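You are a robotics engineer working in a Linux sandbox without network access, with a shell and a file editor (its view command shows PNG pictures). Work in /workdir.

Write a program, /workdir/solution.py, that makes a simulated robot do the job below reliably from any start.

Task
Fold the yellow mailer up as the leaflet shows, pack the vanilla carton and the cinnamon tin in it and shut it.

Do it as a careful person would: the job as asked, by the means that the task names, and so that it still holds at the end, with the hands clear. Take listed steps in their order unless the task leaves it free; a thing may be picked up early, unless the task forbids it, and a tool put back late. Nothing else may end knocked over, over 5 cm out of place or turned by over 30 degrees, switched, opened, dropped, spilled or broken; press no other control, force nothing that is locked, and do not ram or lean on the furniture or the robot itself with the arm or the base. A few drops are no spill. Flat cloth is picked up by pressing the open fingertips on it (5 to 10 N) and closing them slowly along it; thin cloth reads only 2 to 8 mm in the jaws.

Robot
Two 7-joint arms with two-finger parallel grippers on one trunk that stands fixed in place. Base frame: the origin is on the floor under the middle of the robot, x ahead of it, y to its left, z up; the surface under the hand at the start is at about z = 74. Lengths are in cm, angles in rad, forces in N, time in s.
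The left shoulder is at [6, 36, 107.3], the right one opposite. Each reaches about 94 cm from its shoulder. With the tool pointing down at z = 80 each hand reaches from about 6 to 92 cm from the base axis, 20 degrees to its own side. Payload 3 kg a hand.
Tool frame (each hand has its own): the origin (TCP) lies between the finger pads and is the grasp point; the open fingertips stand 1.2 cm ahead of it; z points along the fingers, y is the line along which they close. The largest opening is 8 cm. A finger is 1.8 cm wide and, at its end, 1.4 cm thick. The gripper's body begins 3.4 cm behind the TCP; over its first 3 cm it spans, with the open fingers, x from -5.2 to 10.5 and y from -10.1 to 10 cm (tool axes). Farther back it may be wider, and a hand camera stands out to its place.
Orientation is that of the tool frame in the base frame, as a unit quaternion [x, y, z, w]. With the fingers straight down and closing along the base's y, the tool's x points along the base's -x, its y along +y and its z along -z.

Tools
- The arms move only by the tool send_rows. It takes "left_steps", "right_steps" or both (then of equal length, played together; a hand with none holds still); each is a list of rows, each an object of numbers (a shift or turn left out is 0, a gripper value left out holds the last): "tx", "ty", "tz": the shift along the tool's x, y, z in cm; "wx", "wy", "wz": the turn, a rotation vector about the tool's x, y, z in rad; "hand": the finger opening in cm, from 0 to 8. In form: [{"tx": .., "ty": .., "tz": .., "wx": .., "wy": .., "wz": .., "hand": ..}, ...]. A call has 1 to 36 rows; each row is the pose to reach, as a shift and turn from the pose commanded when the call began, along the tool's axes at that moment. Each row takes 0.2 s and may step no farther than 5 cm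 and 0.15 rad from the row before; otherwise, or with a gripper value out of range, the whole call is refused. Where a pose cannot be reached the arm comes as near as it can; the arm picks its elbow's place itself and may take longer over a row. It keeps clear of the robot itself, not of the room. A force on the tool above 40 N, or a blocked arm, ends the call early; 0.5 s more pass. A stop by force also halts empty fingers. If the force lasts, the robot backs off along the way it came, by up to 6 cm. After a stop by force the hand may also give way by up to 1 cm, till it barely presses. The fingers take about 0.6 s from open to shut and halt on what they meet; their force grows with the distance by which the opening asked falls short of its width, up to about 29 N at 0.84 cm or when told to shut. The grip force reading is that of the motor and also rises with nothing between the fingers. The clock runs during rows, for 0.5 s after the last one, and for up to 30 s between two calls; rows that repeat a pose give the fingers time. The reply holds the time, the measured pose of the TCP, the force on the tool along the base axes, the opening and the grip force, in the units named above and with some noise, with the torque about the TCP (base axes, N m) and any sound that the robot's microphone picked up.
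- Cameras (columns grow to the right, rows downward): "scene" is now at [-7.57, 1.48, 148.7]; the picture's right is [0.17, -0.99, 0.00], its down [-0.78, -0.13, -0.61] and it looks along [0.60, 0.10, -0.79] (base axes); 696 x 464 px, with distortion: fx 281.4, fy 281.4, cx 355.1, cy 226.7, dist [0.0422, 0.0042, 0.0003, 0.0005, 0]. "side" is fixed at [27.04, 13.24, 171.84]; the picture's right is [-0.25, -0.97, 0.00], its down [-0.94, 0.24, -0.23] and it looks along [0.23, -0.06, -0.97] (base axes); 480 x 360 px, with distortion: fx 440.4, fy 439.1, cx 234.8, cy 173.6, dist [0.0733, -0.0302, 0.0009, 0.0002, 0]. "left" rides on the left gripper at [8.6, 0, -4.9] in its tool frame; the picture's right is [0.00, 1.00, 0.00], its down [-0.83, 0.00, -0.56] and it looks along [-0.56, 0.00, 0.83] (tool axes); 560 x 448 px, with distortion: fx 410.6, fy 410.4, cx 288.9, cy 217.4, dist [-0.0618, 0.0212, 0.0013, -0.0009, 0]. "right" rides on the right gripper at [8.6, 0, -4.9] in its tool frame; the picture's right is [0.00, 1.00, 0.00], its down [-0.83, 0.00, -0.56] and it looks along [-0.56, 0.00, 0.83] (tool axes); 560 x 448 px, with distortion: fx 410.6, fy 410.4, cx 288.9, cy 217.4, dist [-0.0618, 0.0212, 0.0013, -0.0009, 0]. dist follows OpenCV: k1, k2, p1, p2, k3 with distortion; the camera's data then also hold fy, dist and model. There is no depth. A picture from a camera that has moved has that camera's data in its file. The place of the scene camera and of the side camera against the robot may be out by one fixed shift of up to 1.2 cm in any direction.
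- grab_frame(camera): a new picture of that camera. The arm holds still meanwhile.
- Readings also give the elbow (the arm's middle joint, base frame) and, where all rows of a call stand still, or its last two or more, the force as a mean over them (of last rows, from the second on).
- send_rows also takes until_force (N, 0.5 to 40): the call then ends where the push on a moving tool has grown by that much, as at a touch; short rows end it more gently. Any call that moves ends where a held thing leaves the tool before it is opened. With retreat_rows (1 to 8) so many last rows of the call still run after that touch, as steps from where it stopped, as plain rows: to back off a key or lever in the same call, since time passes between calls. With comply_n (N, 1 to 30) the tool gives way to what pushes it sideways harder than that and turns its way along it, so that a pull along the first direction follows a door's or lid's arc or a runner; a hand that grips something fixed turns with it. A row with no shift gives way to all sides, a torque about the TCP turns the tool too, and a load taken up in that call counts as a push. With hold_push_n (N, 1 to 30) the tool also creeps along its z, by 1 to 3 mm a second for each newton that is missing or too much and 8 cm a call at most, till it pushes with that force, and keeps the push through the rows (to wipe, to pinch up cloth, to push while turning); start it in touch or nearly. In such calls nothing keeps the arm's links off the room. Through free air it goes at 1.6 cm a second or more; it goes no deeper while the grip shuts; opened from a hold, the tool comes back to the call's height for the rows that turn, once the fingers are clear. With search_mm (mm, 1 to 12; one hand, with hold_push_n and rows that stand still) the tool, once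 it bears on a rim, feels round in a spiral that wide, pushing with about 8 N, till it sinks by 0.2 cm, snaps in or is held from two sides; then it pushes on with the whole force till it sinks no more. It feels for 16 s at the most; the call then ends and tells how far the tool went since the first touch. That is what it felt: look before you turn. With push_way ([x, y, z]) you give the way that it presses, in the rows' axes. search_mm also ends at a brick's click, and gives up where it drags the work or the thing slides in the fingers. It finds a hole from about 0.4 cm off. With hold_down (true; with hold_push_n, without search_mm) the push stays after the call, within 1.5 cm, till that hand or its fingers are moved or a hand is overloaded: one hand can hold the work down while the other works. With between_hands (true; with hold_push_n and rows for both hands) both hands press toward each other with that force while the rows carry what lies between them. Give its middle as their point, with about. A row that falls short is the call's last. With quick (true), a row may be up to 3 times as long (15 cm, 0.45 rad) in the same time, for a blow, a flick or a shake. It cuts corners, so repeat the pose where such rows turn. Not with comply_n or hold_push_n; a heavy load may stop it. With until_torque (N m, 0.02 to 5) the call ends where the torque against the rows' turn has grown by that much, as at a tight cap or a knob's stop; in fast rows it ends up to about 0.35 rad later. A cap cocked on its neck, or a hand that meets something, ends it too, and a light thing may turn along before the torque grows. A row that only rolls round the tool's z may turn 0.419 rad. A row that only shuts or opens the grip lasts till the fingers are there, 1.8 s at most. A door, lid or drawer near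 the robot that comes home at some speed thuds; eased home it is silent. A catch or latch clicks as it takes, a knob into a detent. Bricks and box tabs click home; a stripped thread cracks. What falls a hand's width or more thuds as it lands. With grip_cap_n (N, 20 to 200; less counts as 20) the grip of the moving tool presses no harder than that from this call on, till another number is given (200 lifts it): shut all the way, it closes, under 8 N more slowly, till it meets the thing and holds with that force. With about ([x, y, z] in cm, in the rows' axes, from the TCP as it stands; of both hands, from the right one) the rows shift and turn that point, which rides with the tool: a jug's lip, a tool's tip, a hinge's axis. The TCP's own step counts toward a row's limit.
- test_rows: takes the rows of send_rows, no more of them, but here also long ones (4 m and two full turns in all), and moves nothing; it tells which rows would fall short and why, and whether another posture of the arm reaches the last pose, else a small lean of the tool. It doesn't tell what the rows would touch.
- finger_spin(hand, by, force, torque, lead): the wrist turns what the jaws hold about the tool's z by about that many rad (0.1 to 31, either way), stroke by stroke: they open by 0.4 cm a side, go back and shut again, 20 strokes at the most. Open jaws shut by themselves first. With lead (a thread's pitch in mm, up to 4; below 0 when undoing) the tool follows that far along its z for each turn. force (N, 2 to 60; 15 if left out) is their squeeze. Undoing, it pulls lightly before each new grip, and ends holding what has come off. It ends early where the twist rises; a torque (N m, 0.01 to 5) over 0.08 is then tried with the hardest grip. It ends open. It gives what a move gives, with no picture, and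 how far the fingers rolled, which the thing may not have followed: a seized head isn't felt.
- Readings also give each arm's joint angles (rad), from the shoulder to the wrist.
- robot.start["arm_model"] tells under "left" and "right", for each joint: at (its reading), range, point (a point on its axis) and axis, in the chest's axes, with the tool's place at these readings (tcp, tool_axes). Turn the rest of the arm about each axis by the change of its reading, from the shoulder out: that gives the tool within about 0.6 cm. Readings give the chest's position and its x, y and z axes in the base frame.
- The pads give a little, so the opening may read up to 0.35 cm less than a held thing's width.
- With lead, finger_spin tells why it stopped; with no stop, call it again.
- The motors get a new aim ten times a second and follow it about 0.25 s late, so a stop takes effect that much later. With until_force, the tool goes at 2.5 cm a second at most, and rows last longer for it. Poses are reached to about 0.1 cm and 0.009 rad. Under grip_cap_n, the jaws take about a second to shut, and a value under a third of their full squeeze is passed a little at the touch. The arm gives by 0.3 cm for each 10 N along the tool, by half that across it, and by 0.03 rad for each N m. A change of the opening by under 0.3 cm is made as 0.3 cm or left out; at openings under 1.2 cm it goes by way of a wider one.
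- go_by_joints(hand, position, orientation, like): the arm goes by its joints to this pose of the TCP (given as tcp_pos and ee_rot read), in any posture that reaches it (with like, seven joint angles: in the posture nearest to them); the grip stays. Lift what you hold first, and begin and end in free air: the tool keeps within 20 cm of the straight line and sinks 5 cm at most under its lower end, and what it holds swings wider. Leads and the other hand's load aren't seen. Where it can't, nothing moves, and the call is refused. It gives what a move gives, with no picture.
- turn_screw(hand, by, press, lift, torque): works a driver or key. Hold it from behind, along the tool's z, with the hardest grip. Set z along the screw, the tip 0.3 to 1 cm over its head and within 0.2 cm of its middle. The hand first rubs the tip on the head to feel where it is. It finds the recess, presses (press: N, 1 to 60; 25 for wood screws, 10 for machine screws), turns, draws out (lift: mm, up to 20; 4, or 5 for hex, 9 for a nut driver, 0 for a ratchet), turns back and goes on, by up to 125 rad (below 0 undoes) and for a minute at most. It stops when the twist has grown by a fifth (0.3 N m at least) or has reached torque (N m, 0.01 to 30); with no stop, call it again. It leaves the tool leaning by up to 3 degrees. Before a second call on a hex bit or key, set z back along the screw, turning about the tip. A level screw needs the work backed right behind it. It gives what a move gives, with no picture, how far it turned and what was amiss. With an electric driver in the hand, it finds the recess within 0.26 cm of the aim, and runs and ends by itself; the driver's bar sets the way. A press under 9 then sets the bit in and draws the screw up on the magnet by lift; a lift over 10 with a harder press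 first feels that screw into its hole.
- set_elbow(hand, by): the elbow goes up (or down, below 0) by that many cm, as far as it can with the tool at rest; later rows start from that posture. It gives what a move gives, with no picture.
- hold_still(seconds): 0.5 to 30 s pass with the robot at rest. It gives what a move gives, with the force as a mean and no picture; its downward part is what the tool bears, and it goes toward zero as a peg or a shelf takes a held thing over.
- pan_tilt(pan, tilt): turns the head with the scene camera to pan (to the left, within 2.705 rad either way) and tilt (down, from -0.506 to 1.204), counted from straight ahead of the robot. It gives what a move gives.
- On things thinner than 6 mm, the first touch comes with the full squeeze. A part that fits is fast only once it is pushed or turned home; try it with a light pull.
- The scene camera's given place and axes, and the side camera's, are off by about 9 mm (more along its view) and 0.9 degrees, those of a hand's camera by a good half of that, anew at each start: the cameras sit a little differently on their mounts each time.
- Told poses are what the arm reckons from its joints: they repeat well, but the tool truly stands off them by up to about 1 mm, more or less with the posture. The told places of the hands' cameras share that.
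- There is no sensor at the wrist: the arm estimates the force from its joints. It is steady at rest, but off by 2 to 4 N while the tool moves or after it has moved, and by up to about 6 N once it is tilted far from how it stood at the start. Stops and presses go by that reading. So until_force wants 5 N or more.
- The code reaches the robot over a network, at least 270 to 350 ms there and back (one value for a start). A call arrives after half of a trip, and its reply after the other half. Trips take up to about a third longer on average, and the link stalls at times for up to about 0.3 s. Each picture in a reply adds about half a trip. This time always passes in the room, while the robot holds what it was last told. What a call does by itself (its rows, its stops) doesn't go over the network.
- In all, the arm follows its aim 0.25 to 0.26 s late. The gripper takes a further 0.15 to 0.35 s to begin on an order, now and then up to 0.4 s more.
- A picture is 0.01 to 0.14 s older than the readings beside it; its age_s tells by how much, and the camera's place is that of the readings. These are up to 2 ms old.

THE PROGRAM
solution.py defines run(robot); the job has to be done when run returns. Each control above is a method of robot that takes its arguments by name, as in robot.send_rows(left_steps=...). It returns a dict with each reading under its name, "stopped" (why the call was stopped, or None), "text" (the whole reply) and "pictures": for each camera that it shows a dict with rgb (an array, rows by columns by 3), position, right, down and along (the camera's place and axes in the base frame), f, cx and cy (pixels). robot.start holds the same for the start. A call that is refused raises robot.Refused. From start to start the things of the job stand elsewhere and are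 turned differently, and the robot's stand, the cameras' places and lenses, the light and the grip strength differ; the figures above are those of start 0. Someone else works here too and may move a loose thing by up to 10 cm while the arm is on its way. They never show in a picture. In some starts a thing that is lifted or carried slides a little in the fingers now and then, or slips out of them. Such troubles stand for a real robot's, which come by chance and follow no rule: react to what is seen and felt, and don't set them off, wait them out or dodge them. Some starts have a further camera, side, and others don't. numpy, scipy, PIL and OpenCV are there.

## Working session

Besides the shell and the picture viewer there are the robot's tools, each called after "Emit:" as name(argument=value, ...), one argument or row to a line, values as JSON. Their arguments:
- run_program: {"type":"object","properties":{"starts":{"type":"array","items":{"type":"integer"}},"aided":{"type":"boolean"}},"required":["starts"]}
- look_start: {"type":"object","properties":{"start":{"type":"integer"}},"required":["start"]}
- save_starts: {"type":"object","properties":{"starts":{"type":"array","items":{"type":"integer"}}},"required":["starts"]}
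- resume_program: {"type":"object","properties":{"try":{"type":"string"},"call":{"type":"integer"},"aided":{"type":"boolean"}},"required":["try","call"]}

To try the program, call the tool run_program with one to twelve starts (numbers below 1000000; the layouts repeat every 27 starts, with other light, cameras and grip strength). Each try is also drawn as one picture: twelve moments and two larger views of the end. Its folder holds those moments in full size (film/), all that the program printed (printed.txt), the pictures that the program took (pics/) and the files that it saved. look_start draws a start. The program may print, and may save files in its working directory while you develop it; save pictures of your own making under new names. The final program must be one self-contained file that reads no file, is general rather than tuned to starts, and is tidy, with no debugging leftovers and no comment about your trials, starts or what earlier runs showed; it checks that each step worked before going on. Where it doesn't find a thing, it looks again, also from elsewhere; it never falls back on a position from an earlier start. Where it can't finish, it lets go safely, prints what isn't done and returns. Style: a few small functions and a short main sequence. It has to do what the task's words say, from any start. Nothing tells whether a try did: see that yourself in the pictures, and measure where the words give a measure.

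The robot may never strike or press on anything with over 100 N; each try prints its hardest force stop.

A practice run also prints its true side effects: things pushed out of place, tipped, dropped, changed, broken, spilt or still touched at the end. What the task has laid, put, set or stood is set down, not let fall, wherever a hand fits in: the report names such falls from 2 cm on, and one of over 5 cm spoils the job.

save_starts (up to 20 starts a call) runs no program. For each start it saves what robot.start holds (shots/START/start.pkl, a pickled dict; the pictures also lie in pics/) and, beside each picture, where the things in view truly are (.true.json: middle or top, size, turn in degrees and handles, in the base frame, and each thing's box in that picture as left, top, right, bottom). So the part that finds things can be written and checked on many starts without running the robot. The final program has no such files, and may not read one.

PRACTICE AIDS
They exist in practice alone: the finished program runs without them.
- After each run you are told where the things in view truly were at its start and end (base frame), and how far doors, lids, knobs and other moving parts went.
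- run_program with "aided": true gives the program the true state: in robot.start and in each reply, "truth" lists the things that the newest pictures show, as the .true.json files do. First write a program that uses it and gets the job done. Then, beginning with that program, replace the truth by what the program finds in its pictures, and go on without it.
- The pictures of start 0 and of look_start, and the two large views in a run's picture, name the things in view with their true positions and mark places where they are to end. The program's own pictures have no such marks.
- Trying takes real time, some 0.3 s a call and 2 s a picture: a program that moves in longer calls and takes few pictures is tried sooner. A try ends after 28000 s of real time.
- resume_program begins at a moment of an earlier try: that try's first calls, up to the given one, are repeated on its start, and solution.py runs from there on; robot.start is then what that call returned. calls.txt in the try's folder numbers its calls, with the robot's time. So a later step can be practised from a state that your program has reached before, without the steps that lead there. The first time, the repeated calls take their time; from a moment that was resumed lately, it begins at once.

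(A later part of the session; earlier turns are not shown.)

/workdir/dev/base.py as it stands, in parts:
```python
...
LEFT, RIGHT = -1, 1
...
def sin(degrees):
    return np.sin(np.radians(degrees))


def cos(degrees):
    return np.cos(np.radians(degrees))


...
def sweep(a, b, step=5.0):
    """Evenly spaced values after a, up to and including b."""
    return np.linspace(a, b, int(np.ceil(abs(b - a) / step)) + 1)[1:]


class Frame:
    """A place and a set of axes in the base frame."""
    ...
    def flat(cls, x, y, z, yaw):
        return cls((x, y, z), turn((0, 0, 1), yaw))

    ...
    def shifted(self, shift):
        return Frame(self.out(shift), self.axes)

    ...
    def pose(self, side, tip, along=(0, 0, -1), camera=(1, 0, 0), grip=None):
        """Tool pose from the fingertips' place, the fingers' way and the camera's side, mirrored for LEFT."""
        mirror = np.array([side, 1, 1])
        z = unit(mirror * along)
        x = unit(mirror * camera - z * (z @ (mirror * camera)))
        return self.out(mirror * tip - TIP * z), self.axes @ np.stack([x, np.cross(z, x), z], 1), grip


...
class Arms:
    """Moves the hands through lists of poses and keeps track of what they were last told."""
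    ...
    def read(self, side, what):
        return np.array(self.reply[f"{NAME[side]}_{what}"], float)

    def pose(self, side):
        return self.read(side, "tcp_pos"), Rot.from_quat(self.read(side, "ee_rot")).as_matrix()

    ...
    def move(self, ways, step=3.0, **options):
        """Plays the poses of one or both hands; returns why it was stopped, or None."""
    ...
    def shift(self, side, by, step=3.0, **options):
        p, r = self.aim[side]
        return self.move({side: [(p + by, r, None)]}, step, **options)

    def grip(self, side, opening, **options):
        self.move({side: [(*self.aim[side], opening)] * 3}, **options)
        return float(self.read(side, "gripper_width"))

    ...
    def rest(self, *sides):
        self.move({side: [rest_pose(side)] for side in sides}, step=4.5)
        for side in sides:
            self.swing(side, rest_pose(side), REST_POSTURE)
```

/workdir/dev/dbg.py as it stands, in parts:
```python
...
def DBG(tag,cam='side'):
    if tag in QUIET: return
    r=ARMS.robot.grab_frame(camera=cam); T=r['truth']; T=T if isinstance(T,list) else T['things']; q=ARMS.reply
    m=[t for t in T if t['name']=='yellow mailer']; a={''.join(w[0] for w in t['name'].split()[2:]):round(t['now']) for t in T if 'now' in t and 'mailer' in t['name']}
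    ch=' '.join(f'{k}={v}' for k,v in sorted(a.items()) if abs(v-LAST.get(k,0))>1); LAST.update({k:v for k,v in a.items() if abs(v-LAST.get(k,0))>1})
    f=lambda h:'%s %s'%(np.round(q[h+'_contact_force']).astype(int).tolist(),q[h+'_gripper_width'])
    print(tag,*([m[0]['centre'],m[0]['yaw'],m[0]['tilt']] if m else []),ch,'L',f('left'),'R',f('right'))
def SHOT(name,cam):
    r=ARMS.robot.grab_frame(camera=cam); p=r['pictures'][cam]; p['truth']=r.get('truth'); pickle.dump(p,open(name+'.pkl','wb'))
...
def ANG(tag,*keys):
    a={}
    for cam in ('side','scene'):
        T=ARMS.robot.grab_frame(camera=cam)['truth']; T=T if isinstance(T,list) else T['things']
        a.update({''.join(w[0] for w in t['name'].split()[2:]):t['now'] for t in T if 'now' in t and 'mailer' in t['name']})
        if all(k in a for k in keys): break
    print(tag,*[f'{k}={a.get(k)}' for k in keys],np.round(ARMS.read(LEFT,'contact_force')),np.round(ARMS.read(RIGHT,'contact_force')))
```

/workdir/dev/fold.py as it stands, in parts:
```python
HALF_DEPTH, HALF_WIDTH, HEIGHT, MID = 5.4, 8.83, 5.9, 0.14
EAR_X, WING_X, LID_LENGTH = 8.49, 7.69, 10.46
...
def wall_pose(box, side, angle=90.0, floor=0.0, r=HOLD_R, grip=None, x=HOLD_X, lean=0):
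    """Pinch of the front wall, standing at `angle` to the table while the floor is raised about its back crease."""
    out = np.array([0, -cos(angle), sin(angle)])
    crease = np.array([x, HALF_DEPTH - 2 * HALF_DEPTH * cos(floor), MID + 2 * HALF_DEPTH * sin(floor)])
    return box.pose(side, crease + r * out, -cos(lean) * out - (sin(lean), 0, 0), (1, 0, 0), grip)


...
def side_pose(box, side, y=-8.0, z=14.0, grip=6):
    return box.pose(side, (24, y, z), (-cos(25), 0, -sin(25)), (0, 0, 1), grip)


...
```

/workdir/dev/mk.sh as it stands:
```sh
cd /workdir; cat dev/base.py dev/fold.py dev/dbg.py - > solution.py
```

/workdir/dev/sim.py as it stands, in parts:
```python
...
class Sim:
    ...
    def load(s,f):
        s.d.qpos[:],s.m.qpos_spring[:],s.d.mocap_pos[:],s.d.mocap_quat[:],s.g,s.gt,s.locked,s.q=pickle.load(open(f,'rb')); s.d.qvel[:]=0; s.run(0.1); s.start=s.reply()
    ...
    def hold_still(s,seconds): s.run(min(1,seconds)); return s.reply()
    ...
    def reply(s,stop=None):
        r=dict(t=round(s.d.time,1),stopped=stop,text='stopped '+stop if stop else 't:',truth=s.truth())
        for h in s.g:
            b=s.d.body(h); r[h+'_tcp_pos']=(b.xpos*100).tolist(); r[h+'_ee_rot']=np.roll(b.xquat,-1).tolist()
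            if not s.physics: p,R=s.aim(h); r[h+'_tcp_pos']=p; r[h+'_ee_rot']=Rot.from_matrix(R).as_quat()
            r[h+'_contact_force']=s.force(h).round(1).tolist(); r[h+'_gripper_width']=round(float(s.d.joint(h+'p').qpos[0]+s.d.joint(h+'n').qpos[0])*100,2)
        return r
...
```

View /workdir/v/leaf.png

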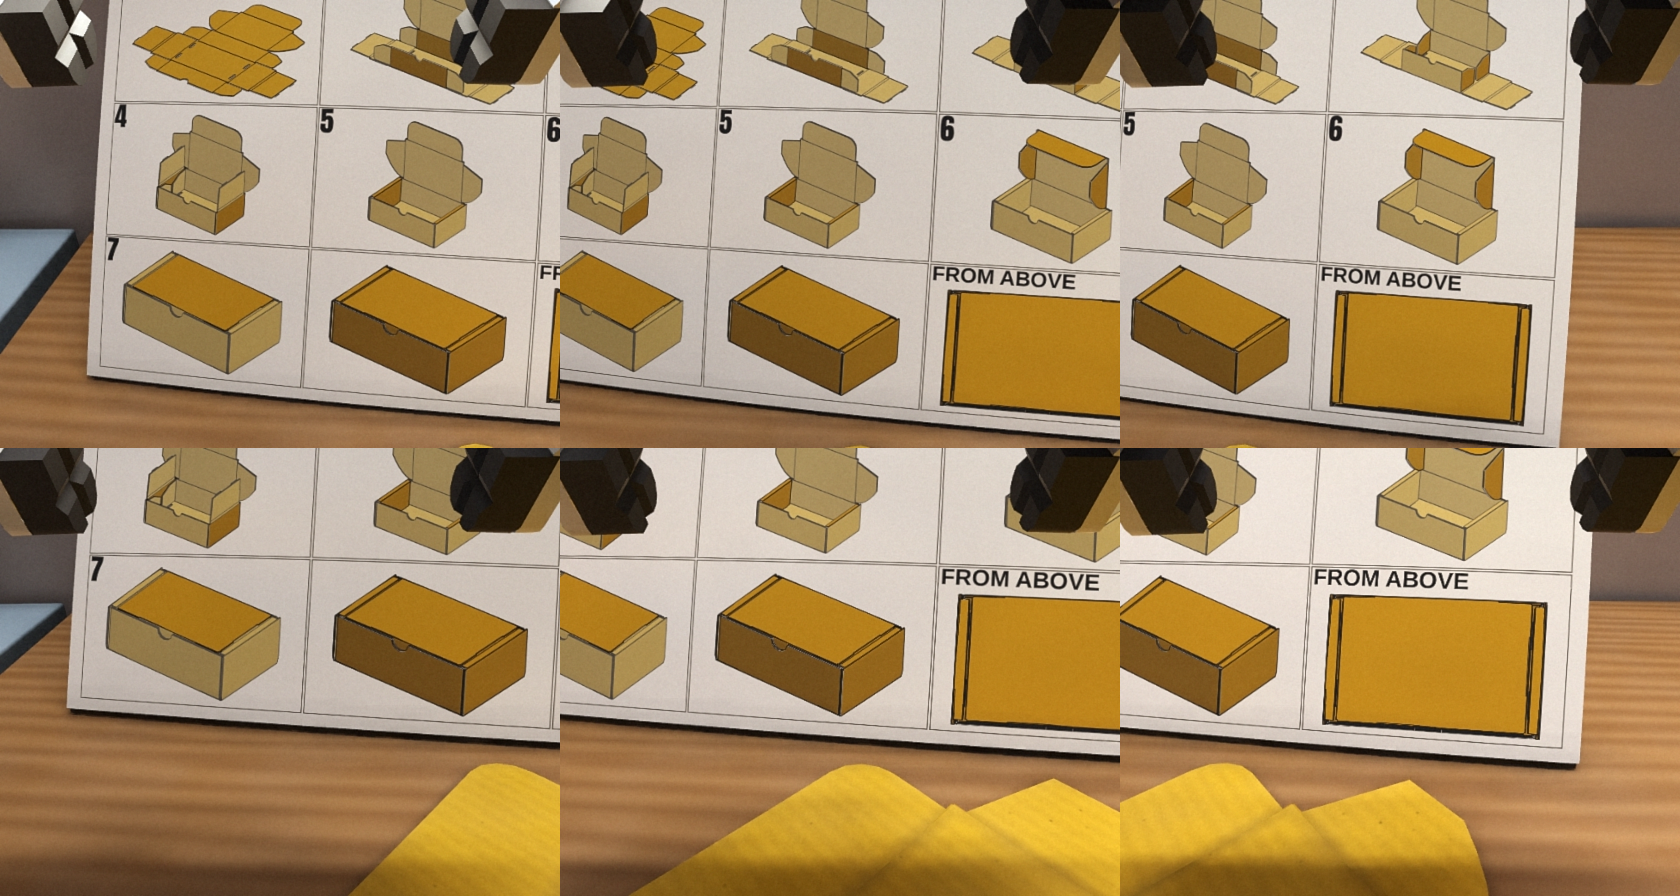

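View /workdir/runs/037_start22/film/11_363s.png

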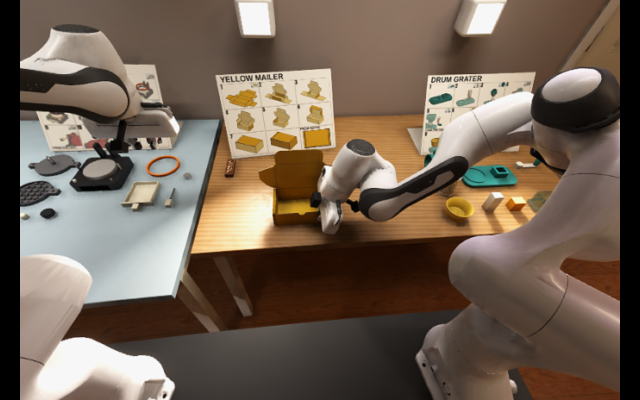

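```bash
cd /workdir && python3 -c "
import json,glob
d=json.load(open(glob.glob('shots/22/pics/*side*.true.json')[0]))
for t in d['things']:
    print({k:v for k,v in t.items() if k!='box'})
" | cut -c1-260 | tail -14; cat dev/loc.py; cat dev/t3.py; cat dev/kin.py | head -60
```

```text
{'name': 'yellow mailer inside', 'top': [52.1, -6.1, 74.3], 'size': [13.2, 8.1], 'yaw': -86.0}
{'name': 'cinnamon tin', 'centre': [72.9, -24.5, 74.8], 'size': [6.2, 4.2, 1.7], 'yaw': -99.0, 'tilt': 0, 'foot_top_z': [74.0, 75.7]}
{'name': 'yellow mailer left inner wall', 'centre': [50.4, 12.2, 74.1], 'handles': [[50.3, 14.3, 74.1]], 'moves': 'turns', 'axis': [1.0, 0.07, 0.0], 'pivot': [50.6, 9.3, 74.1], 'now': 0.0, 'shut_open': [90.0, 0.0]}
{'name': 'yellow mailer left wall top', 'centre': [50.7, 9.0, 74.1], 'moves': 'turns', 'axis': [1.0, 0.07, 0.0], 'pivot': [50.7, 8.6, 74.1], 'now': 0.0, 'shut_open': [90.0, 0.0]}
{'name': 'yellow mailer right inner wall', 'centre': [52.9, -24.4, 74.1], 'handles': [[53.0, -26.5, 74.1]], 'moves': 'turns', 'axis': [-1.0, -0.07, 0.0], 'pivot': [52.7, -21.5, 74.1], 'now': 0.0, 'shut_open': [90.0, 0.0]}
{'name': 'yellow mailer left back ear', 'centre': [59.1, 5.3, 74.1], 'handles': [[58.6, 7.1, 74.1]], 'moves': 'turns', 'axis': [1.0, 0.07, 0.0], 'pivot': [59.5, 3.0, 74.1], 'now': 0.0, 'shut_open': [90.0, 0.0]}
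{'name': 'yellow mailer right wall top', 'centre': [52.7, -21.1, 74.1], 'moves': 'turns', 'axis': [-1.0, -0.07, 0.0], 'pivot': [52.6, -20.8, 74.1], 'now': 0.0, 'shut_open': [90.0, 0.0]}
{'name': 'yellow mailer left outer wall', 'centre': [50.9, 5.7, 74.1], 'moves': 'turns', 'axis': [1.0, 0.07, 0.0], 'pivot': [51.1, 2.7, 74.1], 'now': -0.0, 'shut_open': [90.0, 0.0]}
{'name': 'yellow mailer right back ear', 'centre': [60.6, -16.4, 74.1], 'handles': [[60.3, -18.2, 74.1]], 'moves': 'turns', 'axis': [-1.0, -0.07, 0.0], 'pivot': [60.6, -14.0, 74.1], 'now': 0.0, 'shut_open': [90.0, 0.0]}
{'name': 'yellow mailer right outer wall', 'centre': [52.4, -17.9, 74.1], 'moves': 'turns', 'axis': [-1.0, -0.07, 0.0], 'pivot': [52.2, -14.9, 74.1], 'now': -0.0, 'shut_open': [90.0, 0.0]}
{'name': 'yellow mailer left lid wing', 'centre': [67.6, 4.9, 74.1], 'handles': [[68.5, 7.0, 74.1]], 'moves': 'turns', 'axis': [1.0, 0.07, 0.0], 'pivot': [67.5, 2.7, 74.1], 'now': 0.0, 'shut_open': [90.0, 0.0]}
{'name': 'yellow mailer right lid wing', 'centre': [68.9, -14.8, 74.1], 'handles': [[70.1, -16.8, 74.1]], 'moves': 'turns', 'axis': [-1.0, -0.07, 0.0], 'pivot': [68.5, -12.7, 74.1], 'now': 0.0, 'shut_open': [90.0, 0.0]}
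{'name': 'yellow mailer left front ear', 'centre': [42.7, 4.2, 74.1], 'handles': [[43.0, 6.1, 74.1]], 'moves': 'turns', 'axis': [1.0, 0.07, 0.0], 'pivot': [42.7, 1.8, 74.1], 'now': -0.0, 'shut_open': [90.0, 0.0]}
{'name': 'yellow mailer right front ear', 'centre': [44.2, -17.5, 74.1], 'handles': [[44.7, -19.3, 74.1]], 'moves': 'turns', 'axis': [-1.0, -0.07, 0.0], 'pivot': [43.8, -15.1, 74.1], 'now': -0.0, 'shut_open': [90.0, 0.0]}
import sys; sys.path.insert(0,'/workdir/dev')
from sim import *
for f in ('base','fold'): exec(open(f'/workdir/dev/{f}.py').read())
S=None; arms=None; SNAP=True
def DBG(tag):
    T=S.truth(); m=T[0]; r=S.reply()
    print(tag,m['centre'],m['yaw'],m['tilt'],{''.join(w[0] for w in t['name'].split()[2:]):round(t['now']) for t in T if abs(t.get('now',0))>2},'L',r['left_contact_force'],r['left_gripper_width'],'R',r['right_contact_force'],r['right_gripper_width'],*S.locked); S.report()
    if SNAP: S.snap(tag)
def begin(load=None,**kw):
    global S,arms
    S=Sim(**kw)
    if load: S.load(f'/workdir/dev/{load}.st')
    arms=Arms(S)
    for s in NAME: arms.aim[s]=S.aim(NAME[s])
    return S,arms
exec(open('/workdir/dev/loc.py').read())
begin('b'); place=Frame.flat(52,-5.4,74,-90); S.views=((20,25,(380,320),8,(0,0,6)),)
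p,R=arms.aim[LEFT]; place=Frame.flat(52,-6.1,74,-90); 
S.d.qpos[1]-=0.007; S.run(0.3)
SNAP=False
arms.move({RIGHT:[side_pose(place,RIGHT)]})
hand_over(arms,place,RIGHT)
arms.swing(LEFT,side_pose(place,LEFT))
fold_ear(arms,place,LEFT,False); fold_ear(arms,place,LEFT,True)
arms.move({LEFT:[side_pose(place,LEFT),side_pose(place.shifted((-12,0,15)),LEFT)]}); S.save('/workdir/dev/c.st')
SNAP=True;S.views=((-10,15,(380,320),8,(-5,0,8)),)
tip_outer_wall(arms,place,LEFT); roll_inner_wall(arms,place,LEFT)
S.save('/workdir/dev/d.st')
S.sheet()
import numpy as np, pickle
from scipy.spatial.transform import Rotation as Rot
MODEL=pickle.load(open('/workdir/shots/0/start.pkl','rb'))['arm_model']; CH=np.array([0,0,107.3])
def rod(a,t):
    K=np.array([[0,-a[2],a[1]],[a[2],0,-a[0]],[-a[1],a[0],0]]); return np.eye(3)+np.sin(t)*K+(1-np.cos(t))*K@K
def fk(h,q):
    m=MODEL[h]; R=np.eye(3); t=CH.copy(); pts=[]; ax=[]
    for i in range(7):
        a=np.array(m['axis'][i]); a=a/np.linalg.norm(a); p=np.array(m['point'][i])
        pts.append(R@p+t); ax.append(R@a)
        Q=rod(a,q[i]-m['at'][i]); t=t+R@(p-Q@p); R=R@Q
    return R@np.array(m['tcp'])+t, R@np.array(m['tool_axes']).T, np.array(pts), np.array(ax)
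HOME=np.array([0.1,0.1,0.1,2.1,0,0.9,0.3])
def ik(h,p,R,q=None,pull=0.0,it=200):
    q=np.array(HOME if q is None else q,float); lo,hi=np.array(MODEL[h]['range']).T
    for k in range(it):
        t,Q,pts,ax=fk(h,q); e=np.r_[(p-t)/30,Rot.from_matrix(R@Q.T).as_rotvec()]
        J=np.vstack([np.cross(ax,t-pts).T/30,ax.T]); Ji=J.T@np.linalg.inv(J@J.T+1e-3*np.eye(6))
        dq=Ji@e
        if pull and k<it-30:
            mid=(lo+hi)/2; g=-((q-mid)/(hi-lo)*2)**3; dq+=(np.eye(7)-Ji@J)@g*pull
        elif np.linalg.norm(e)<1e-4: break
        q=np.clip(q+dq*min(1,0.3/np.abs(dq).max()),lo,hi)
    return q,np.linalg.norm(e),np.min(np.minimum(q-lo,hi-q))
```

```bash
cd /workdir && cat >> dev/fold.py <<'E'


def crease_wing(arms, box, side, z=10.8):
    """A finger sweeps the lid's wing round, and the jaws press it flat on the lid."""
    def finger(u, v, opening=7.0, z=z):
        tip = (WING_X + u, HALF_DEPTH - v + opening / 2, z)
        return box.pose(side, tip, (-cos(10), 0, -sin(10)), (0, 0, 1), opening)
    arms.move({side: [side_pose(box, side, 8, 16), finger(8, -3.2), finger(3.4, -3.2)]}); DBG('wing0')
    arms.move({side: [finger(3.2, -2), finger(1.5, 2)]}, step=1); DBG('wing1')
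    arms.move({side: [finger(-3.0, 2.2, z=z + 1), finger(-3.2, 2.0, 2.3, z + 1)]}, step=1); DBG('wing2')
    arms.move({side: [finger(-3.2, w - 0.2, w, z + 1) for w in sweep(2.3, 0.6, 0.3)] + [finger(-3.2, 0.1, 0, z + 1)] * 4}); DBG('wing3')
    arms.move({side: [finger(-3.2, 2.2, 3.2, z + 1)] * 3 + [finger(2, 2.2, 3.2, z + 1), finger(8, 2.2, 3.2)]}, step=1); DBG('wing4')
E
sh dev/mk.sh <<'E'
def run(robot):
    global ARMS,QUIET
    ARMS=arms=Arms(robot); pl=Frame.flat(52,-2,74,-90)
    arms.aim[RIGHT]=wall_pose(pl,RIGHT,lean=20,x=5.5)[:2]
    crease_wing(arms,pl,LEFT); ANG('done','llw','l','bw')
    arms.rest(LEFT)
    robot.hold_still(seconds=20); ANG('later','llw','l','bw')
E
```

```text
(no output)
```

Emit:
resume_program(
  try="037_start22",
  call=169,
  aided=true,
)

```text
start 22: the program ran to its end; ended at 413 s after 17 calls; force stops 0; side effects: gift mailer front is still touched; picture: runs/038_start22/film.png
truly, at the start (base frame, cm): yellow mailer middle [51.7, -6.1, 74.1], turned -86.0 degrees; vanilla carton middle [58.1, 21.1, 74.8], turned 19.0 degrees; yellow mailer inside top [52.1, -6.1, 74.3], turned -86.0 degrees; cinnamon tin middle [72.9, -24.5, 74.8], turned -99.0 degrees; yellow mailer left inner wall middle [50.4, 12.2, 74.1], turned to 0.0 degrees (shut 90.0, open 0.0); yellow mailer left wall top middle [50.7, 9.0, 74.1], turned to 0.0 degrees (shut 90.0, open 0.0); yellow mailer right inner wall middle [52.9, -24.4, 74.1], turned to 0.0 degrees (shut 90.0, open 0.0); yellow mailer left back ear middle [59.1, 5.3, 74.1], turned to 0.0 degrees (shut 90.0, open 0.0); yellow mailer right wall top middle [52.7, -21.1, 74.1], turned to 0.0 degrees (shut 90.0, open 0.0); yellow mailer left outer wall middle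 [50.9, 5.7, 74.1], turned to -0.0 degrees (shut 90.0, open 0.0); yellow mailer right back ear middle [60.6, -16.4, 74.1], turned to 0.0 degrees (shut 90.0, open 0.0); yellow mailer right outer wall middle [52.4, -17.9, 74.1], turned to -0.0 degrees (shut 90.0, open 0.0); yellow mailer left lid wing middle [67.6, 4.9, 74.1], turned to 0.0 degrees (shut 90.0, open 0.0); yellow mailer right lid wing middle [68.9, -14.8, 74.1], turned to 0.0 degrees (shut 90.0, open 0.0); yellow mailer left front ear middle [42.7, 4.2, 74.1], turned to -0.0 degrees (shut 90.0, open 0.0); yellow mailer right front ear middle [44.2, -17.5, 74.1], turned to -0.0 degrees (shut 90.0, open 0.0)
truly, at the end (base frame, cm): yellow mailer middle [52.0, -1.9, 74.4], turned -90.0 degrees; vanilla carton middle [74.0, 24.0, 74.8], turned 0.0 degrees; yellow mailer inside top [52.4, -1.9, 74.5], turned -90.0 degrees; cinnamon tin middle [72.9, -24.5, 74.8], turned -99.0 degrees; yellow mailer right inner wall middle [52.0, -10.1, 77.3], turned to 97.5 degrees (shut 90.0, open 0.0); yellow mailer front wall middle [46.6, -2.0, 77.3], turned to 90.1 degrees (shut 90.0, open 0.0); yellow mailer right wall top middle [52.0, -10.6, 80.1], turned to 81.8 degrees (shut 90.0, open 0.0); yellow mailer right outer wall middle [52.0, -10.8, 77.1], turned to 89.6 degrees (shut 90.0, open 0.0); yellow mailer back wall middle [57.4, -2.0, 77.3], turned to 89.9 degrees (shut 90.0, open 0.0); yellow mailer right lid wing middle [57.5, -12.0, 85.3], turned to 0.9 degrees (shut 90.0, open 0.0); yellow mailer lid middle [57.5, -2.1, 85.5], turned to -1.4 degrees (shut 90.0, open 0.0); yellow mailer left front ear middle [48.9, 6.5, 77.4], turned to 89.5 degrees (shut 90.0, open 0.0); yellow mailer left inner wall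 middle [52.0, 6.2, 77.7], turned to 98.0 degrees (shut 90.0, open 0.0); yellow mailer left wall top middle [52.0, 6.5, 80.5], turned to 81.2 degrees (shut 90.0, open 0.0); yellow mailer left outer wall middle [52.0, 6.9, 77.5], turned to 89.6 degrees (shut 90.0, open 0.0); yellow mailer left back ear middle [55.0, 6.6, 77.4], turned to 89.5 degrees (shut 90.0, open 0.0)
truly, parts that move: yellow mailer left inner wall turns from 90 (shut) to 0 (open) degrees: 0 at the start, 0 to 109.4 on the way, 98 at the end; yellow mailer left wall top turns from 90 (shut) to 0 (open) degrees: 0 at the start, 0 to 99.3 on the way, 81.2 at the end; yellow mailer right inner wall turns from 90 (shut) to 0 (open) degrees: 0 at the start, 0 to 97.5 on the way, 97.5 at the end; yellow mailer left back ear turns from 90 (shut) to 0 (open) degrees: 0 at the start, 0 to 90.1 on the way, 89.5 at the end; yellow mailer right wall top turns from 90 (shut) to 0 (open) degrees: 0 at the start, 0 to 81.8 on the way, 81.8 at the end; yellow mailer left outer wall turns from 90 (shut) to 0 (open) degrees: -0 at the start, -0 to 90.4 on the way, 89.6 at the end; yellow mailer right back ear turns from 90 (shut) to 0 (open) degrees: 0 at the start, 0 to 0 on the way, 0 at the end; yellow mailer right outer wall turns from 90 (shut) to 0 (open) degrees: -0 at the start, -0 to 89.6 on the way, 89.6 at the end
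wing0 [52.0, -2.0, 74.2] -90.0 0 bw=89 fw=90 lbe=90 lfe=90 low=90 lwt=81 rfe=90 riw=98 row=90 rwt=82 L [-3, -4, -1] 6.94 R [0, -1, 0] 0.28
wing1 [51.9, -1.9, 74.3] -89.0 1 bw=91 l=5 liw=98 llw=55 L [0, -2, -2] 6.92 R [-2, -3, 0] 0.28
wing2 [52.0, -1.9, 74.4] -90.0 2 l=0 llw=147 L [-4, 0, -2] 2.13 R [-1, -3, 2] 0.28
wing3 [52.0, -1.9, 74.4] -90.0 2 llw=172 L [-5, 0, -1] 0.59 R [0, -1, 2] 0.28
wing4 [52.0, -1.9, 74.4] -90.0 2 llw=97 L [-3, -4, -1] 3.19 R [0, -1, 2] 0.28
done llw=96.7 l=None bw=89.9 [-3. -4. -1.] [-0. -1.  2.]
later llw=None l=-1.4 bw=89.9 [0. 0. 1.] [ 0. -0.  2.]
```

```bash
cd /workdir && tail -3 runs/038_start22/calls.txt && python3 - <<'E'
import re
s=open('dev/fold.py').read()
s=s[:s.index('def crease_wing')]
s+='''def crease_wing(arms, box, side):
    """A finger sweeps the lid's wing round, and the jaws press it flat on the lid."""
    def finger(u, v, opening=7.0):
        return box.pose(side, (WING_X + u, HALF_DEPTH - v + opening / 2, 11.5), (-cos(10), 0, -sin(10)), (0, 0, 1), opening)
    arms.move({side: [side_pose(box, side, 8, 16), finger(8, -3.2), finger(3.6, -3.2)]}); DBG('wing0')
    arms.move({side: [finger(3.4, -2), finger(1.5, 2), finger(-3.0, 2.2), finger(-3.2, 2.0, 2.3)]}, step=1); DBG('wing2')
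    arms.move({side: [finger(-3.2, w - 0.2, w) for w in sweep(2.3, 0.6, 0.3)] + [finger(-3.2, 0.1, 0)] * 4}); DBG('wing3')
    arms.move({side: [finger(-3.2, 2.2, 3.2)] * 3 + [finger(2, 2.2, 3.2), finger(8, 2.2, 3.2)]}, step=1); DBG('wing4')
    arms.rest(side)


def take_hold(arms, box, side, hold):
    over = dict(hold, r=9)
    arms.move({side: [wall_pose(box.shifted((10 * side, -6, 10)), side, grip=3, **over), wall_pose(box.shifted((0, -2, 0)), side, **over),
                      wall_pose(box, side, **over), wall_pose(box, side, **hold)]}, step=2)
    arms.grip(side, 0)


def let_go(arms, box, side):
    arms.grip(side, 3)
    p, r = arms.aim[side]
    arms.move({side: [(p + box.axes @ way, r, None) for way in ((0, -1, 0), (0, -1, 4), (0, -7, 5), (10 * side, -8, 14))]})
    arms.rest(side)


def press_pose(box, side, lift):
    """Both fingertips on top of a side wall, clear of the lid's way."""
    return box.pose(side, (8.32, 0, 7.07 + lift), (-cos(15), 0, -sin(15)), (0, 0, 1), 6)


def lid_point(lid, tuck=0.0, along=0.0, out=0.0):
    """A point beyond the tuck's crease, with the lid leaning forward and the tuck folded by these angles."""
    way = lambda angle: np.array([0, -sin(angle), cos(angle)])
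    return np.array([0, HALF_DEPTH, MID + HEIGHT]) + LID_LENGTH * way(lid) + along * way(lid + tuck) + out * way(lid + tuck - 90)


def crease_tuck(arms, box, side):
    def pinch(lid, tuck, depth=2.6, grip=None):
        return box.pose(side, lid_point(lid, tuck, depth), (0, sin(lid + tuck), -cos(lid + tuck)), (1, 0, 0), grip)
    arms.move({side: [box.pose(side, (18, 0, 28), grip=7), pinch(0, 0, 9), pinch(0, 0)]})
    arms.move({side: [pinch(0, 0, grip=w) for w in sweep(7, 0, 1)] + [pinch(0, 0)] * 3}); DBG('tuck0')
    arms.move({side: [pinch(np.interp(t, (40, 105), (0, -18)), t) for t in sweep(0, 105)]}); DBG('tuck1')
    arms.move({side: [pinch(np.interp(t, (58, 105), (3, -18)), t) for t in sweep(105, 58)]}); DBG('tuck2')
    arms.grip(side, 4)
    arms.move({side: [pinch(3, 58, 8), pinch(3, 30, 10)]}); DBG('tuck3')


def shut_lid(arms, box, side):
    """One finger holds the tuck folded while the other brings the lid down."""
    def jaws(front, tilt, opening):
        middle = front + opening / 2 * np.array([0, cos(tilt), sin(tilt)])
        return box.pose(side, middle, (0, sin(tilt), -cos(tilt)), (1, 0, 0), opening)

    def clamp(lid, tuck=112.0):
        tilt = np.interp(lid, (0, 67), (-34, 22))
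        front, outward = lid_point(lid, tuck, 2.8, MID), np.array([0, cos(lid), sin(lid)])
        return jaws(front, tilt, (MID + (lid_point(lid) - front) @ outward) / cos(lid - tilt))

    def pushing(lid, opening):
        back = lid_point(lid, 0, -4.0, MID)
        return jaws(back - opening * np.array([0, cos(22), sin(22)]), 22, opening)
    arms.move({side: [jaws(lid_point(0, 30, 9), 0, 4), jaws(lid_point(0, 10, 6), -34, 4), jaws(lid_point(0, 30, 3), -34, 4)]}); DBG('shut0')
    arms.move({side: [jaws(lid_point(0, t, 2.8, MID), -34, 3.4) for t in sweep(30, 112)]}); DBG('shut1')
    arms.move({side: [clamp(a) for a in sweep(0, 35, 3)]}); DBG('shut2')
    arms.move({side: [clamp(a) for a in sweep(35, 56, 3)]}); DBG('shut3')
    arms.move({side: [clamp(a) for a in sweep(56, 67, 2)]}); DBG('shut4')
    arms.move({side: [pushing(67, w) for w in sweep(4.3, 7, 0.5)]}); DBG('shut5')
    arms.move({side: [pushing(a, 7) for a in sweep(67, 91, 2)]}); DBG('shut6')
    arms.shift(side, (0, 0, 8)); DBG('shut7')
'''
open('dev/fold.py','w').write(s)
E
sh dev/mk.sh <<'E'
def run(robot):
    global ARMS,QUIET
    ARMS=arms=Arms(robot); pl=Frame.flat(52,-2,74,-90); QUIET=('wing0','wing2')
    arms.aim[RIGHT]=wall_pose(pl,RIGHT,lean=20,x=5.5)[:2]
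    let_go(arms,pl,RIGHT); DBG('free')
    take_hold(arms,pl,LEFT,dict(x=2.5)); DBG('held')
    crease_wing(arms,pl,RIGHT); ANG('done','llw','rlw','l','bw')
    let_go(arms,pl,LEFT); DBG('free')
    arms.move({LEFT:[side_pose(pl,LEFT,0),press_pose(pl,LEFT,0.8)]})
    arms.move({LEFT:[press_pose(pl,LEFT,-0.1)]},step=0.12); DBG('press')
    crease_tuck(arms,pl,RIGHT)
    shut_lid(arms,pl,RIGHT)
    arms.move({LEFT:[press_pose(pl,LEFT,2),side_pose(pl,LEFT,0)]}); arms.rest(LEFT,RIGHT); ANG('end','l','tf')
E
```

```text
184 412.3 s hold_still
185 412.6 s grab_frame
186 413.2 s grab_frame
```

Emit:
resume_program(
  try="038_start22",
  call=186,
  aided=true,
)

```text
start 22: the program ran to its end; ended at 540 s after 58 calls; force stops 3, the hardest at 54 N; side effects: gift mailer front is still touched; picture: runs/039_start22/film.png
truly, at the start (base frame, cm): yellow mailer middle [51.7, -6.1, 74.1], turned -86.0 degrees; vanilla carton middle [58.1, 21.1, 74.8], turned 19.0 degrees; yellow mailer inside top [52.1, -6.1, 74.3], turned -86.0 degrees; cinnamon tin middle [72.9, -24.5, 74.8], turned -99.0 degrees; yellow mailer left inner wall middle [50.4, 12.2, 74.1], turned to 0.0 degrees (shut 90.0, open 0.0); yellow mailer left wall top middle [50.7, 9.0, 74.1], turned to 0.0 degrees (shut 90.0, open 0.0); yellow mailer right inner wall middle [52.9, -24.4, 74.1], turned to 0.0 degrees (shut 90.0, open 0.0); yellow mailer left back ear middle [59.1, 5.3, 74.1], turned to 0.0 degrees (shut 90.0, open 0.0); yellow mailer right wall top middle [52.7, -21.1, 74.1], turned to 0.0 degrees (shut 90.0, open 0.0); yellow mailer left outer wall middle [50.9, 5.7, 74.1], turned to -0.0 degrees (shut 90.0, open 0.0); yellow mailer right back ear middle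 [60.6, -16.4, 74.1], turned to 0.0 degrees (shut 90.0, open 0.0); yellow mailer right outer wall middle [52.4, -17.9, 74.1], turned to -0.0 degrees (shut 90.0, open 0.0); yellow mailer left lid wing middle [67.6, 4.9, 74.1], turned to 0.0 degrees (shut 90.0, open 0.0); yellow mailer right lid wing middle [68.9, -14.8, 74.1], turned to 0.0 degrees (shut 90.0, open 0.0); yellow mailer left front ear middle [42.7, 4.2, 74.1], turned to -0.0 degrees (shut 90.0, open 0.0); yellow mailer right front ear middle [44.2, -17.5, 74.1], turned to -0.0 degrees (shut 90.0, open 0.0)
truly, at the end (base frame, cm): yellow mailer middle [61.6, 37.7, 92.4], turned 4.0 degrees; vanilla carton middle [74.0, 24.0, 74.8], turned 0.0 degrees; yellow mailer inside top [61.5, 37.9, 92.0], turned 4.0 degrees; cinnamon tin middle [72.9, -24.5, 74.8], turned -99.0 degrees; yellow mailer front wall middle [62.1, 40.7, 97.7], turned to 90.4 degrees (shut 90.0, open 0.0); yellow mailer left inner wall middle [53.3, 40.2, 93.6], turned to 98.0 degrees (shut 90.0, open 0.0); yellow mailer left outer wall middle [52.6, 40.0, 93.7], turned to 89.6 degrees (shut 90.0, open 0.0); yellow mailer left lid wing middle [52.9, 48.3, 90.1], turned to 96.6 degrees (shut 90.0, open 0.0); yellow mailer lid middle [59.9, 48.7, 86.9], turned to -0.9 degrees (shut 90.0, open 0.0); yellow mailer tuck flap middle [59.3, 56.5, 86.8], turned to 0.2 degrees (shut 90.0, open 0.0); hinge pin middle [60.7, 41.5, 74.8], turned -90.0 degrees; shredding drum middle [57.5, -54.5, 79.5], turned -90.0 degrees; grater housing middle [67.5, -54.0, 79.0], turned -90.0 degrees; heat dial middle [70.5, 38.5, 74.8], turned -90.0 degrees; drip tray middle [61.7, 51.0, 75.0], turned -90.0 degrees; yellow dish middle [47.0, -54.0, 76.1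], turned -90.0 degrees
truly, parts that move: yellow mailer left inner wall turns from 90 (shut) to 0 (open) degrees: 0 at the start, 0 to 98 on the way, 98 at the end; yellow mailer left wall top turns from 90 (shut) to 0 (open) degrees: 0 at the start, 0 to 81.3 on the way, 81.3 at the end; yellow mailer right inner wall turns from 90 (shut) to 0 (open) degrees: 0 at the start, 0 to 97.5 on the way, 97.3 at the end; yellow mailer left back ear turns from 90 (shut) to 0 (open) degrees: 0 at the start, 0 to 89.5 on the way, 89.5 at the end; yellow mailer right wall top turns from 90 (shut) to 0 (open) degrees: 0 at the start, 0 to 82 on the way, 82 at the end; yellow mailer left outer wall turns from 90 (shut) to 0 (open) degrees: -0 at the start, -0 to 89.6 on the way, 89.6 at the end; yellow mailer right back ear turns from 90 (shut) to 0 (open) degrees: 0 at the start, 0 to 0 on the way, 0 at the end; yellow mailer right outer wall turns from 90 (shut) to 0 (open) degrees: -0 at the start, -0 to 90.4 on the way, 89.6 at the end
free [52.0, -1.9, 74.1] -90.0 0 llw=97 row=90 rwt=82 L [1, 0, 0] 3.19 R [1, -1, 0] 3.0
held [52.0, -1.9, 74.2] -90.0 0 bw=90 fw=90 lbe=90 lfe=90 liw=98 low=90 lwt=81 riw=98 L [1, 0, 1] 0.25 R [0, 0, -1] 3.0
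wing3 [52.1, -1.9, 74.2] -90.0 0 rlw=172 L [2, 1, 1] 0.25 R [-2, 0, 1] 0.64
wing4 [52.1, -1.9, 74.2] -90.0 0 rlw=98 L [1, -1, 0] 0.25 R [0, 5, 2] 3.25
done llw=96.6 rlw=98.3 l=-1.4 bw=89.9 [ 1. -2. -1.] [-0. -0. -1.]
free [62.5, 40.5, 90.6] 1.0 55  L [1, 0, -1] 3.05 R [0, -1, 0] 3.25
  ! 472.3 'stopped in row 17 (left hand): the force on the tool passed ['stopped in row 17 (left hand): the force on the tool passed its limit at 50 N (the readings are from after the stop); the commanded pose is now the measured one']
  ! 478.8 'stopped in row 29 (left hand): the force on the tool passed ['stopped in row 29 (left hand): the force on the tool passed its limit at 44 N (the readings are from after the stop); the commanded pose is now the measured one']
press [54.7, 18.8, 83.0] 80.0 90  L [-2, 0, 1] 5.96 R [1, 1, 0] 3.25
tuck0 [54.7, 18.8, 83.0] 80.0 90  L [-2, 1, 3] 5.96 R [0, -2, 0] 0.0
tuck1 [54.7, 18.8, 83.0] 80.0 90  L [-3, 0, 3] 5.96 R [-2, 4, 4] 0.0
tuck2 [54.7, 18.8, 83.0] 80.0 90  L [-3, 0, 3] 5.96 R [0, 3, 3] 0.0
tuck3 [54.7, 18.8, 83.0] 80.0 90  L [-3, -1, 4] 5.96 R [-1, 1, 1] 4.0
shut0 [54.7, 18.8, 83.0] 80.0 90  L [-2, 0, 3] 5.96 R [0, -1, -1] 4.0
shut1 [54.7, 18.8, 83.0] 80.0 90  L [-2, -1, 3] 5.96 R [0, -2, 0] 3.39
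shut2 [54.7, 18.8, 83.0] 80.0 90  L [-2, 0, 3] 5.96 R [0, -2, 1] 3.7
shut3 [54.7, 18.8, 83.0] 80.0 90  L [-2, -1, 2] 5.96 R [1, -1, 1] 3.7
shut4 [54.7, 18.8, 83.0] 80.0 90  L [-2, -1, 3] 5.96 R [1, 0, 2] 4.0
shut5 [54.7, 18.8, 83.0] 80.0 90  L [-2, -1, 3] 5.96 R [1, -1, 1] 7.0
shut6 [54.7, 18.8, 83.0] 80.0 90  L [-2, -1, 3] 5.96 R [-1, 0, 2] 7.0
shut7 [54.7, 18.8, 83.0] 80.0 90  L [-3, -1, 2] 5.96 R [1, 0, 0] 7.0
  ! 532.7 'stopped in row 3 (left hand): the force on the tool passed  ['stopped in row 3 (left hand): the force on the tool passed its limit at 54 N (the readings are from after the stop); the commanded pose is now the measured one']
end l=-0.9 tf=0.2 [-1. -0.  0.] [ 0. -0.  0.]
```

View /workdir/runs/039_start22/film.png

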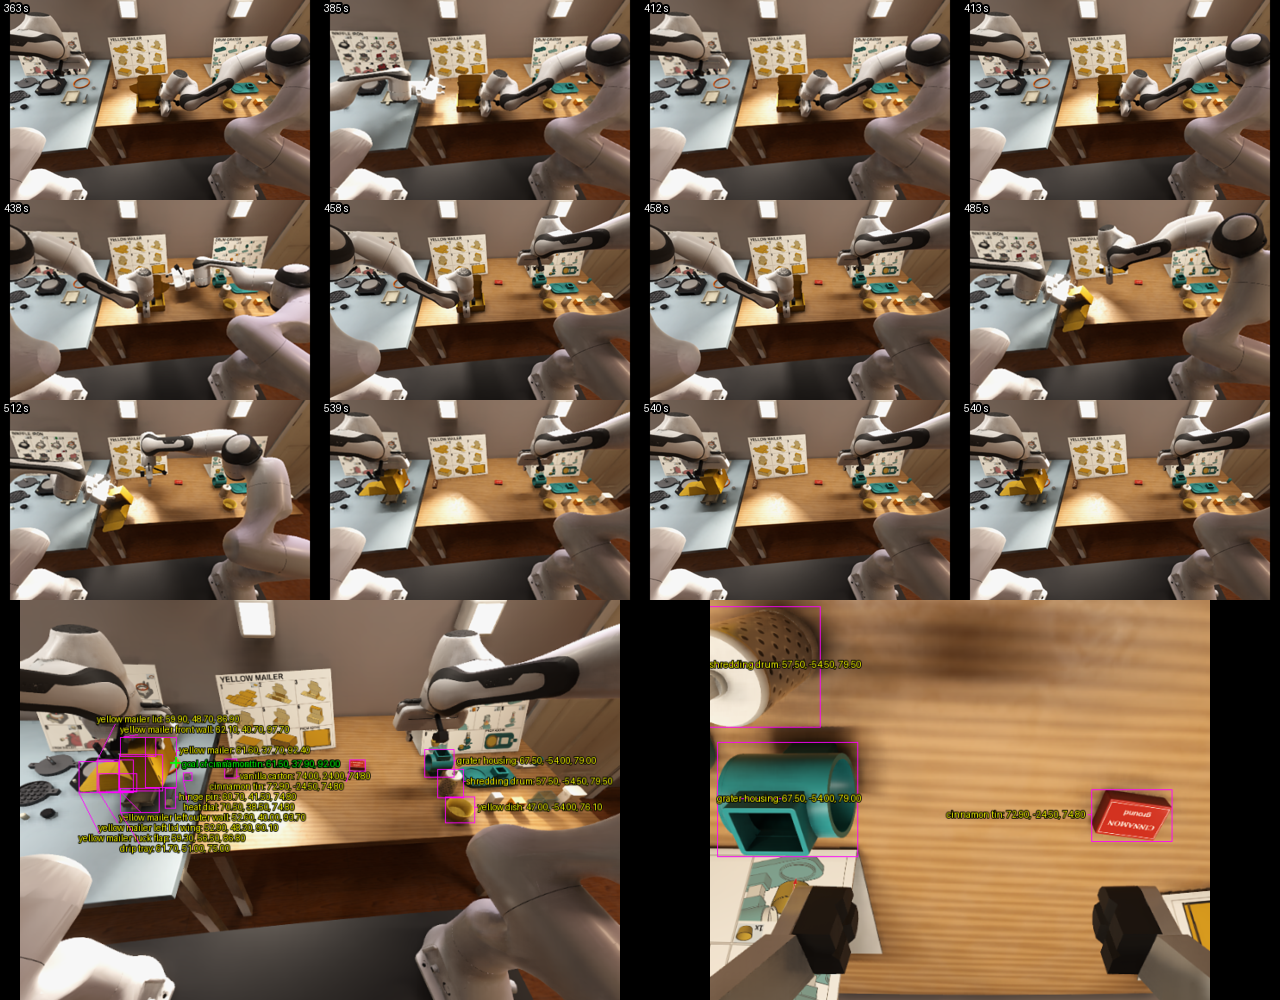

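```bash
cd /workdir && sed -n '187,215p' runs/039_start22/calls.txt | tr '\n' ';'; ls runs/039_start22/pics | tr '\n' ' '
```

```text
187 415.2 s send_rows;188 418.3 s send_rows;189 421.7 s send_rows;190 422.9 s go_by_joints;191 423.2 s grab_frame;192 430.4 s send_rows;193 432.2 s send_rows;194 432.6 s grab_frame;195 438.5 s send_rows;196 442.8 s send_rows;197 447.2 s send_rows;198 447.6 s grab_frame;199 451.6 s send_rows;200 452.0 s grab_frame;201 456.0 s send_rows;202 457.2 s go_by_joints;203 457.6 s grab_frame;204 458.1 s grab_frame;205 460.1 s send_rows;206 463.2 s send_rows;207 466.5 s send_rows;208 467.6 s go_by_joints;209 468.0 s grab_frame;210 472.3 s send_rows;211 478.8 s send_rows;212 479.2 s grab_frame;213 484.7 s send_rows;214 489.2 s send_rows;215 489.6 s grab_frame;240_scene.json 240_scene.png 245_side.json 245_side.png 248_side.json 248_side.png 253_side.json 253_side.png 255_side.json 255_side.png 258_side.json 258_side.png 259_scene.json 259_scene.png 264_side.json 264_side.png 267_side.json 267_side.png 271_side.json 271_side.png 273_side.json 273_side.png 275_side.json 275_side.png 278_side.json 278_side.png 280_side.json 280_side.png 283_side.json 283_side.png 285_side.json 285_side.png 287_side.json 287_side.png 289_side.json 289_side.png 291_side.json 291_side.png 293_side.json 293_side.png 295_side.json 295_side.png 301_side.json 301_side.png 302_scene.json 302_scene.png 
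```

```bash
cd /workdir && sh dev/mk.sh <<'E'
def run(robot):
    global ARMS,QUIET
    ARMS=arms=Arms(robot); pl=Frame.flat(52,-2,74,-90)
    arms.aim[LEFT]=wall_pose(pl,LEFT,x=2.5)[:2]
    arms.grip(LEFT,3); DBG('open'); SHOT('a','left'); print(arms.reply['text'][-400:])
    p,r=arms.aim[LEFT]
    for way in ((0, -1, 0), (0, -1, 2),(0, -1, 4), (0, -7, 5)):
        arms.move({LEFT:[(p+pl.axes@way,r,None)]}); DBG(str(way)); SHOT('a','left')
E
python3 -c "
import cv2,numpy as np
a=[cv2.imread('runs/039_start22/pics/'+n+'.png') for n in ('258_side','264_side','267_side')]
cv2.imwrite('v/a.png',np.hstack(a))"
```

```text
(no output)
```

Emit:
resume_program(
  try="039_start22",
  call=204,
  aided=true,
)

```text
start 22: the program ran to its end; ended at 471 s after 15 calls; force stops 0; side effects: none; picture: runs/040_start22/film.png
truly, at the start (base frame, cm): yellow mailer middle [51.7, -6.1, 74.1], turned -86.0 degrees; vanilla carton middle [58.1, 21.1, 74.8], turned 19.0 degrees; yellow mailer inside top [52.1, -6.1, 74.3], turned -86.0 degrees; cinnamon tin middle [72.9, -24.5, 74.8], turned -99.0 degrees; yellow mailer left inner wall middle [50.4, 12.2, 74.1], turned to 0.0 degrees (shut 90.0, open 0.0); yellow mailer left wall top middle [50.7, 9.0, 74.1], turned to 0.0 degrees (shut 90.0, open 0.0); yellow mailer right inner wall middle [52.9, -24.4, 74.1], turned to 0.0 degrees (shut 90.0, open 0.0); yellow mailer left back ear middle [59.1, 5.3, 74.1], turned to 0.0 degrees (shut 90.0, open 0.0); yellow mailer right wall top middle [52.7, -21.1, 74.1], turned to 0.0 degrees (shut 90.0, open 0.0); yellow mailer left outer wall middle [50.9, 5.7, 74.1], turned to -0.0 degrees (shut 90.0, open 0.0); yellow mailer right back ear middle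 [60.6, -16.4, 74.1], turned to 0.0 degrees (shut 90.0, open 0.0); yellow mailer right outer wall middle [52.4, -17.9, 74.1], turned to -0.0 degrees (shut 90.0, open 0.0); yellow mailer left lid wing middle [67.6, 4.9, 74.1], turned to 0.0 degrees (shut 90.0, open 0.0); yellow mailer right lid wing middle [68.9, -14.8, 74.1], turned to 0.0 degrees (shut 90.0, open 0.0); yellow mailer left front ear middle [42.7, 4.2, 74.1], turned to -0.0 degrees (shut 90.0, open 0.0); yellow mailer right front ear middle [44.2, -17.5, 74.1], turned to -0.0 degrees (shut 90.0, open 0.0)
truly, at the end (base frame, cm): yellow mailer middle [45.3, -0.2, 74.1], turned -101.0 degrees; vanilla carton middle [74.0, 24.0, 74.8], turned 0.0 degrees; yellow mailer inside top [45.7, -0.3, 74.3], turned -101.0 degrees; cinnamon tin middle [72.9, -24.5, 74.8], turned -99.0 degrees; yellow mailer front wall middle [40.0, 0.8, 77.1], turned to 90.4 degrees (shut 90.0, open 0.0); yellow mailer right wall top middle [43.6, -8.6, 80.1], turned to 81.8 degrees (shut 90.0, open 0.0); yellow mailer left wall top middle [47.0, 8.1, 80.1], turned to 81.2 degrees (shut 90.0, open 0.0); yellow mailer lid middle [50.6, -1.3, 85.3], turned to -0.3 degrees (shut 90.0, open 0.0); yellow mailer right inner wall middle [43.7, -8.2, 77.2], turned to 97.4 degrees (shut 90.0, open 0.0); yellow mailer right lid wing middle [47.1, -8.1, 85.4], turned to 98.2 degrees (shut 90.0, open 0.0); yellow mailer left inner wall middle [46.9, 7.7, 77.3], turned to 98.0 degrees (shut 90.0, open 0.0); yellow mailer left lid wing middle [50.0, 6.4, 85.4], turned to 96.6 degrees (shut 90.0, open 0.0); yellow mailer right outer wall middle [43.6, -8.9, 77.1], turned to 89.6 degrees (shut 90.0, open 0.0); yellow mailer left outer wall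 middle [47.0, 8.4, 77.1], turned to 89.6 degrees (shut 90.0, open 0.0); yellow mailer back wall middle [50.6, -1.3, 77.1], turned to 89.9 degrees (shut 90.0, open 0.0); yellow mailer right back ear middle [46.6, -9.2, 77.0], turned to 89.5 degrees (shut 90.0, open 0.0)
truly, parts that move: yellow mailer left inner wall turns from 90 (shut) to 0 (open) degrees: 0 at the start, 0 to 98 on the way, 98 at the end; yellow mailer left wall top turns from 90 (shut) to 0 (open) degrees: 0 at the start, 0 to 81.2 on the way, 81.2 at the end; yellow mailer right inner wall turns from 90 (shut) to 0 (open) degrees: 0 at the start, 0 to 97.5 on the way, 97.4 at the end; yellow mailer left back ear turns from 90 (shut) to 0 (open) degrees: 0 at the start, 0 to 89.5 on the way, 89.5 at the end; yellow mailer right wall top turns from 90 (shut) to 0 (open) degrees: 0 at the start, 0 to 81.8 on the way, 81.8 at the end; yellow mailer left outer wall turns from 90 (shut) to 0 (open) degrees: -0 at the start, -0 to 89.6 on the way, 89.6 at the end; yellow mailer right back ear turns from 90 (shut) to 0 (open) degrees: 0 at the start, 0 to 89.5 on the way, 89.5 at the end; yellow mailer right outer wall turns from 90 (shut) to 0 (open) degrees: -0 at the start, -0 to 89.6 on the way, 89.6 at the end
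open [53.4, -1.9, 74.2] -90.0 0 bw=90 fw=90 lbe=90 lfe=90 liw=98 llw=97 low=90 riw=97 rlw=98 row=90 rwt=82 L [1, -2, 0] 3.05 R [0, 0, -1] 3.25
01, -0.06]
right_gripper_width: 3.25
right_gripper_force: 0.1
right_joint angles: [-1.424, 0.649, 1.457, 2.159, -0.768, 1.051, 0.454]
right_elbow: [17.0, -54.5, 131.89]
left joints allow a turn about the tool's z of: [3.491, -3.665]
chest position: [0.0, 0.01, 107.3]
chest axes: [[1.0, 0.0, 0.0], [0.0, 1.0, 0.0], [0.0, 0.0, 1.0]]
head pan, tilt: [-0.105, 0.841]
stops so far: 1, the hardest at 40 N
(0, -1, 0) [52.5, -1.9, 74.2] -90.0 0 lwt=81 L [1, -1, 0] 3.05 R [0, 0, -1] 3.25
(0, -1, 2) [51.4, -1.9, 75.3] -90.0 12  L [1, 1, -1] 3.05 R [0, 0, -1] 3.25
(0, -1, 4) [49.9, -1.9, 76.4] -90.0 25  L [0, 0, -1] 3.05 R [0, 0, 0] 3.25
(0, -7, 5) [45.3, -0.2, 74.1] -101.0 0  L [-1, 1, 0] 3.05 R [0, -2, 0] 3.25
```

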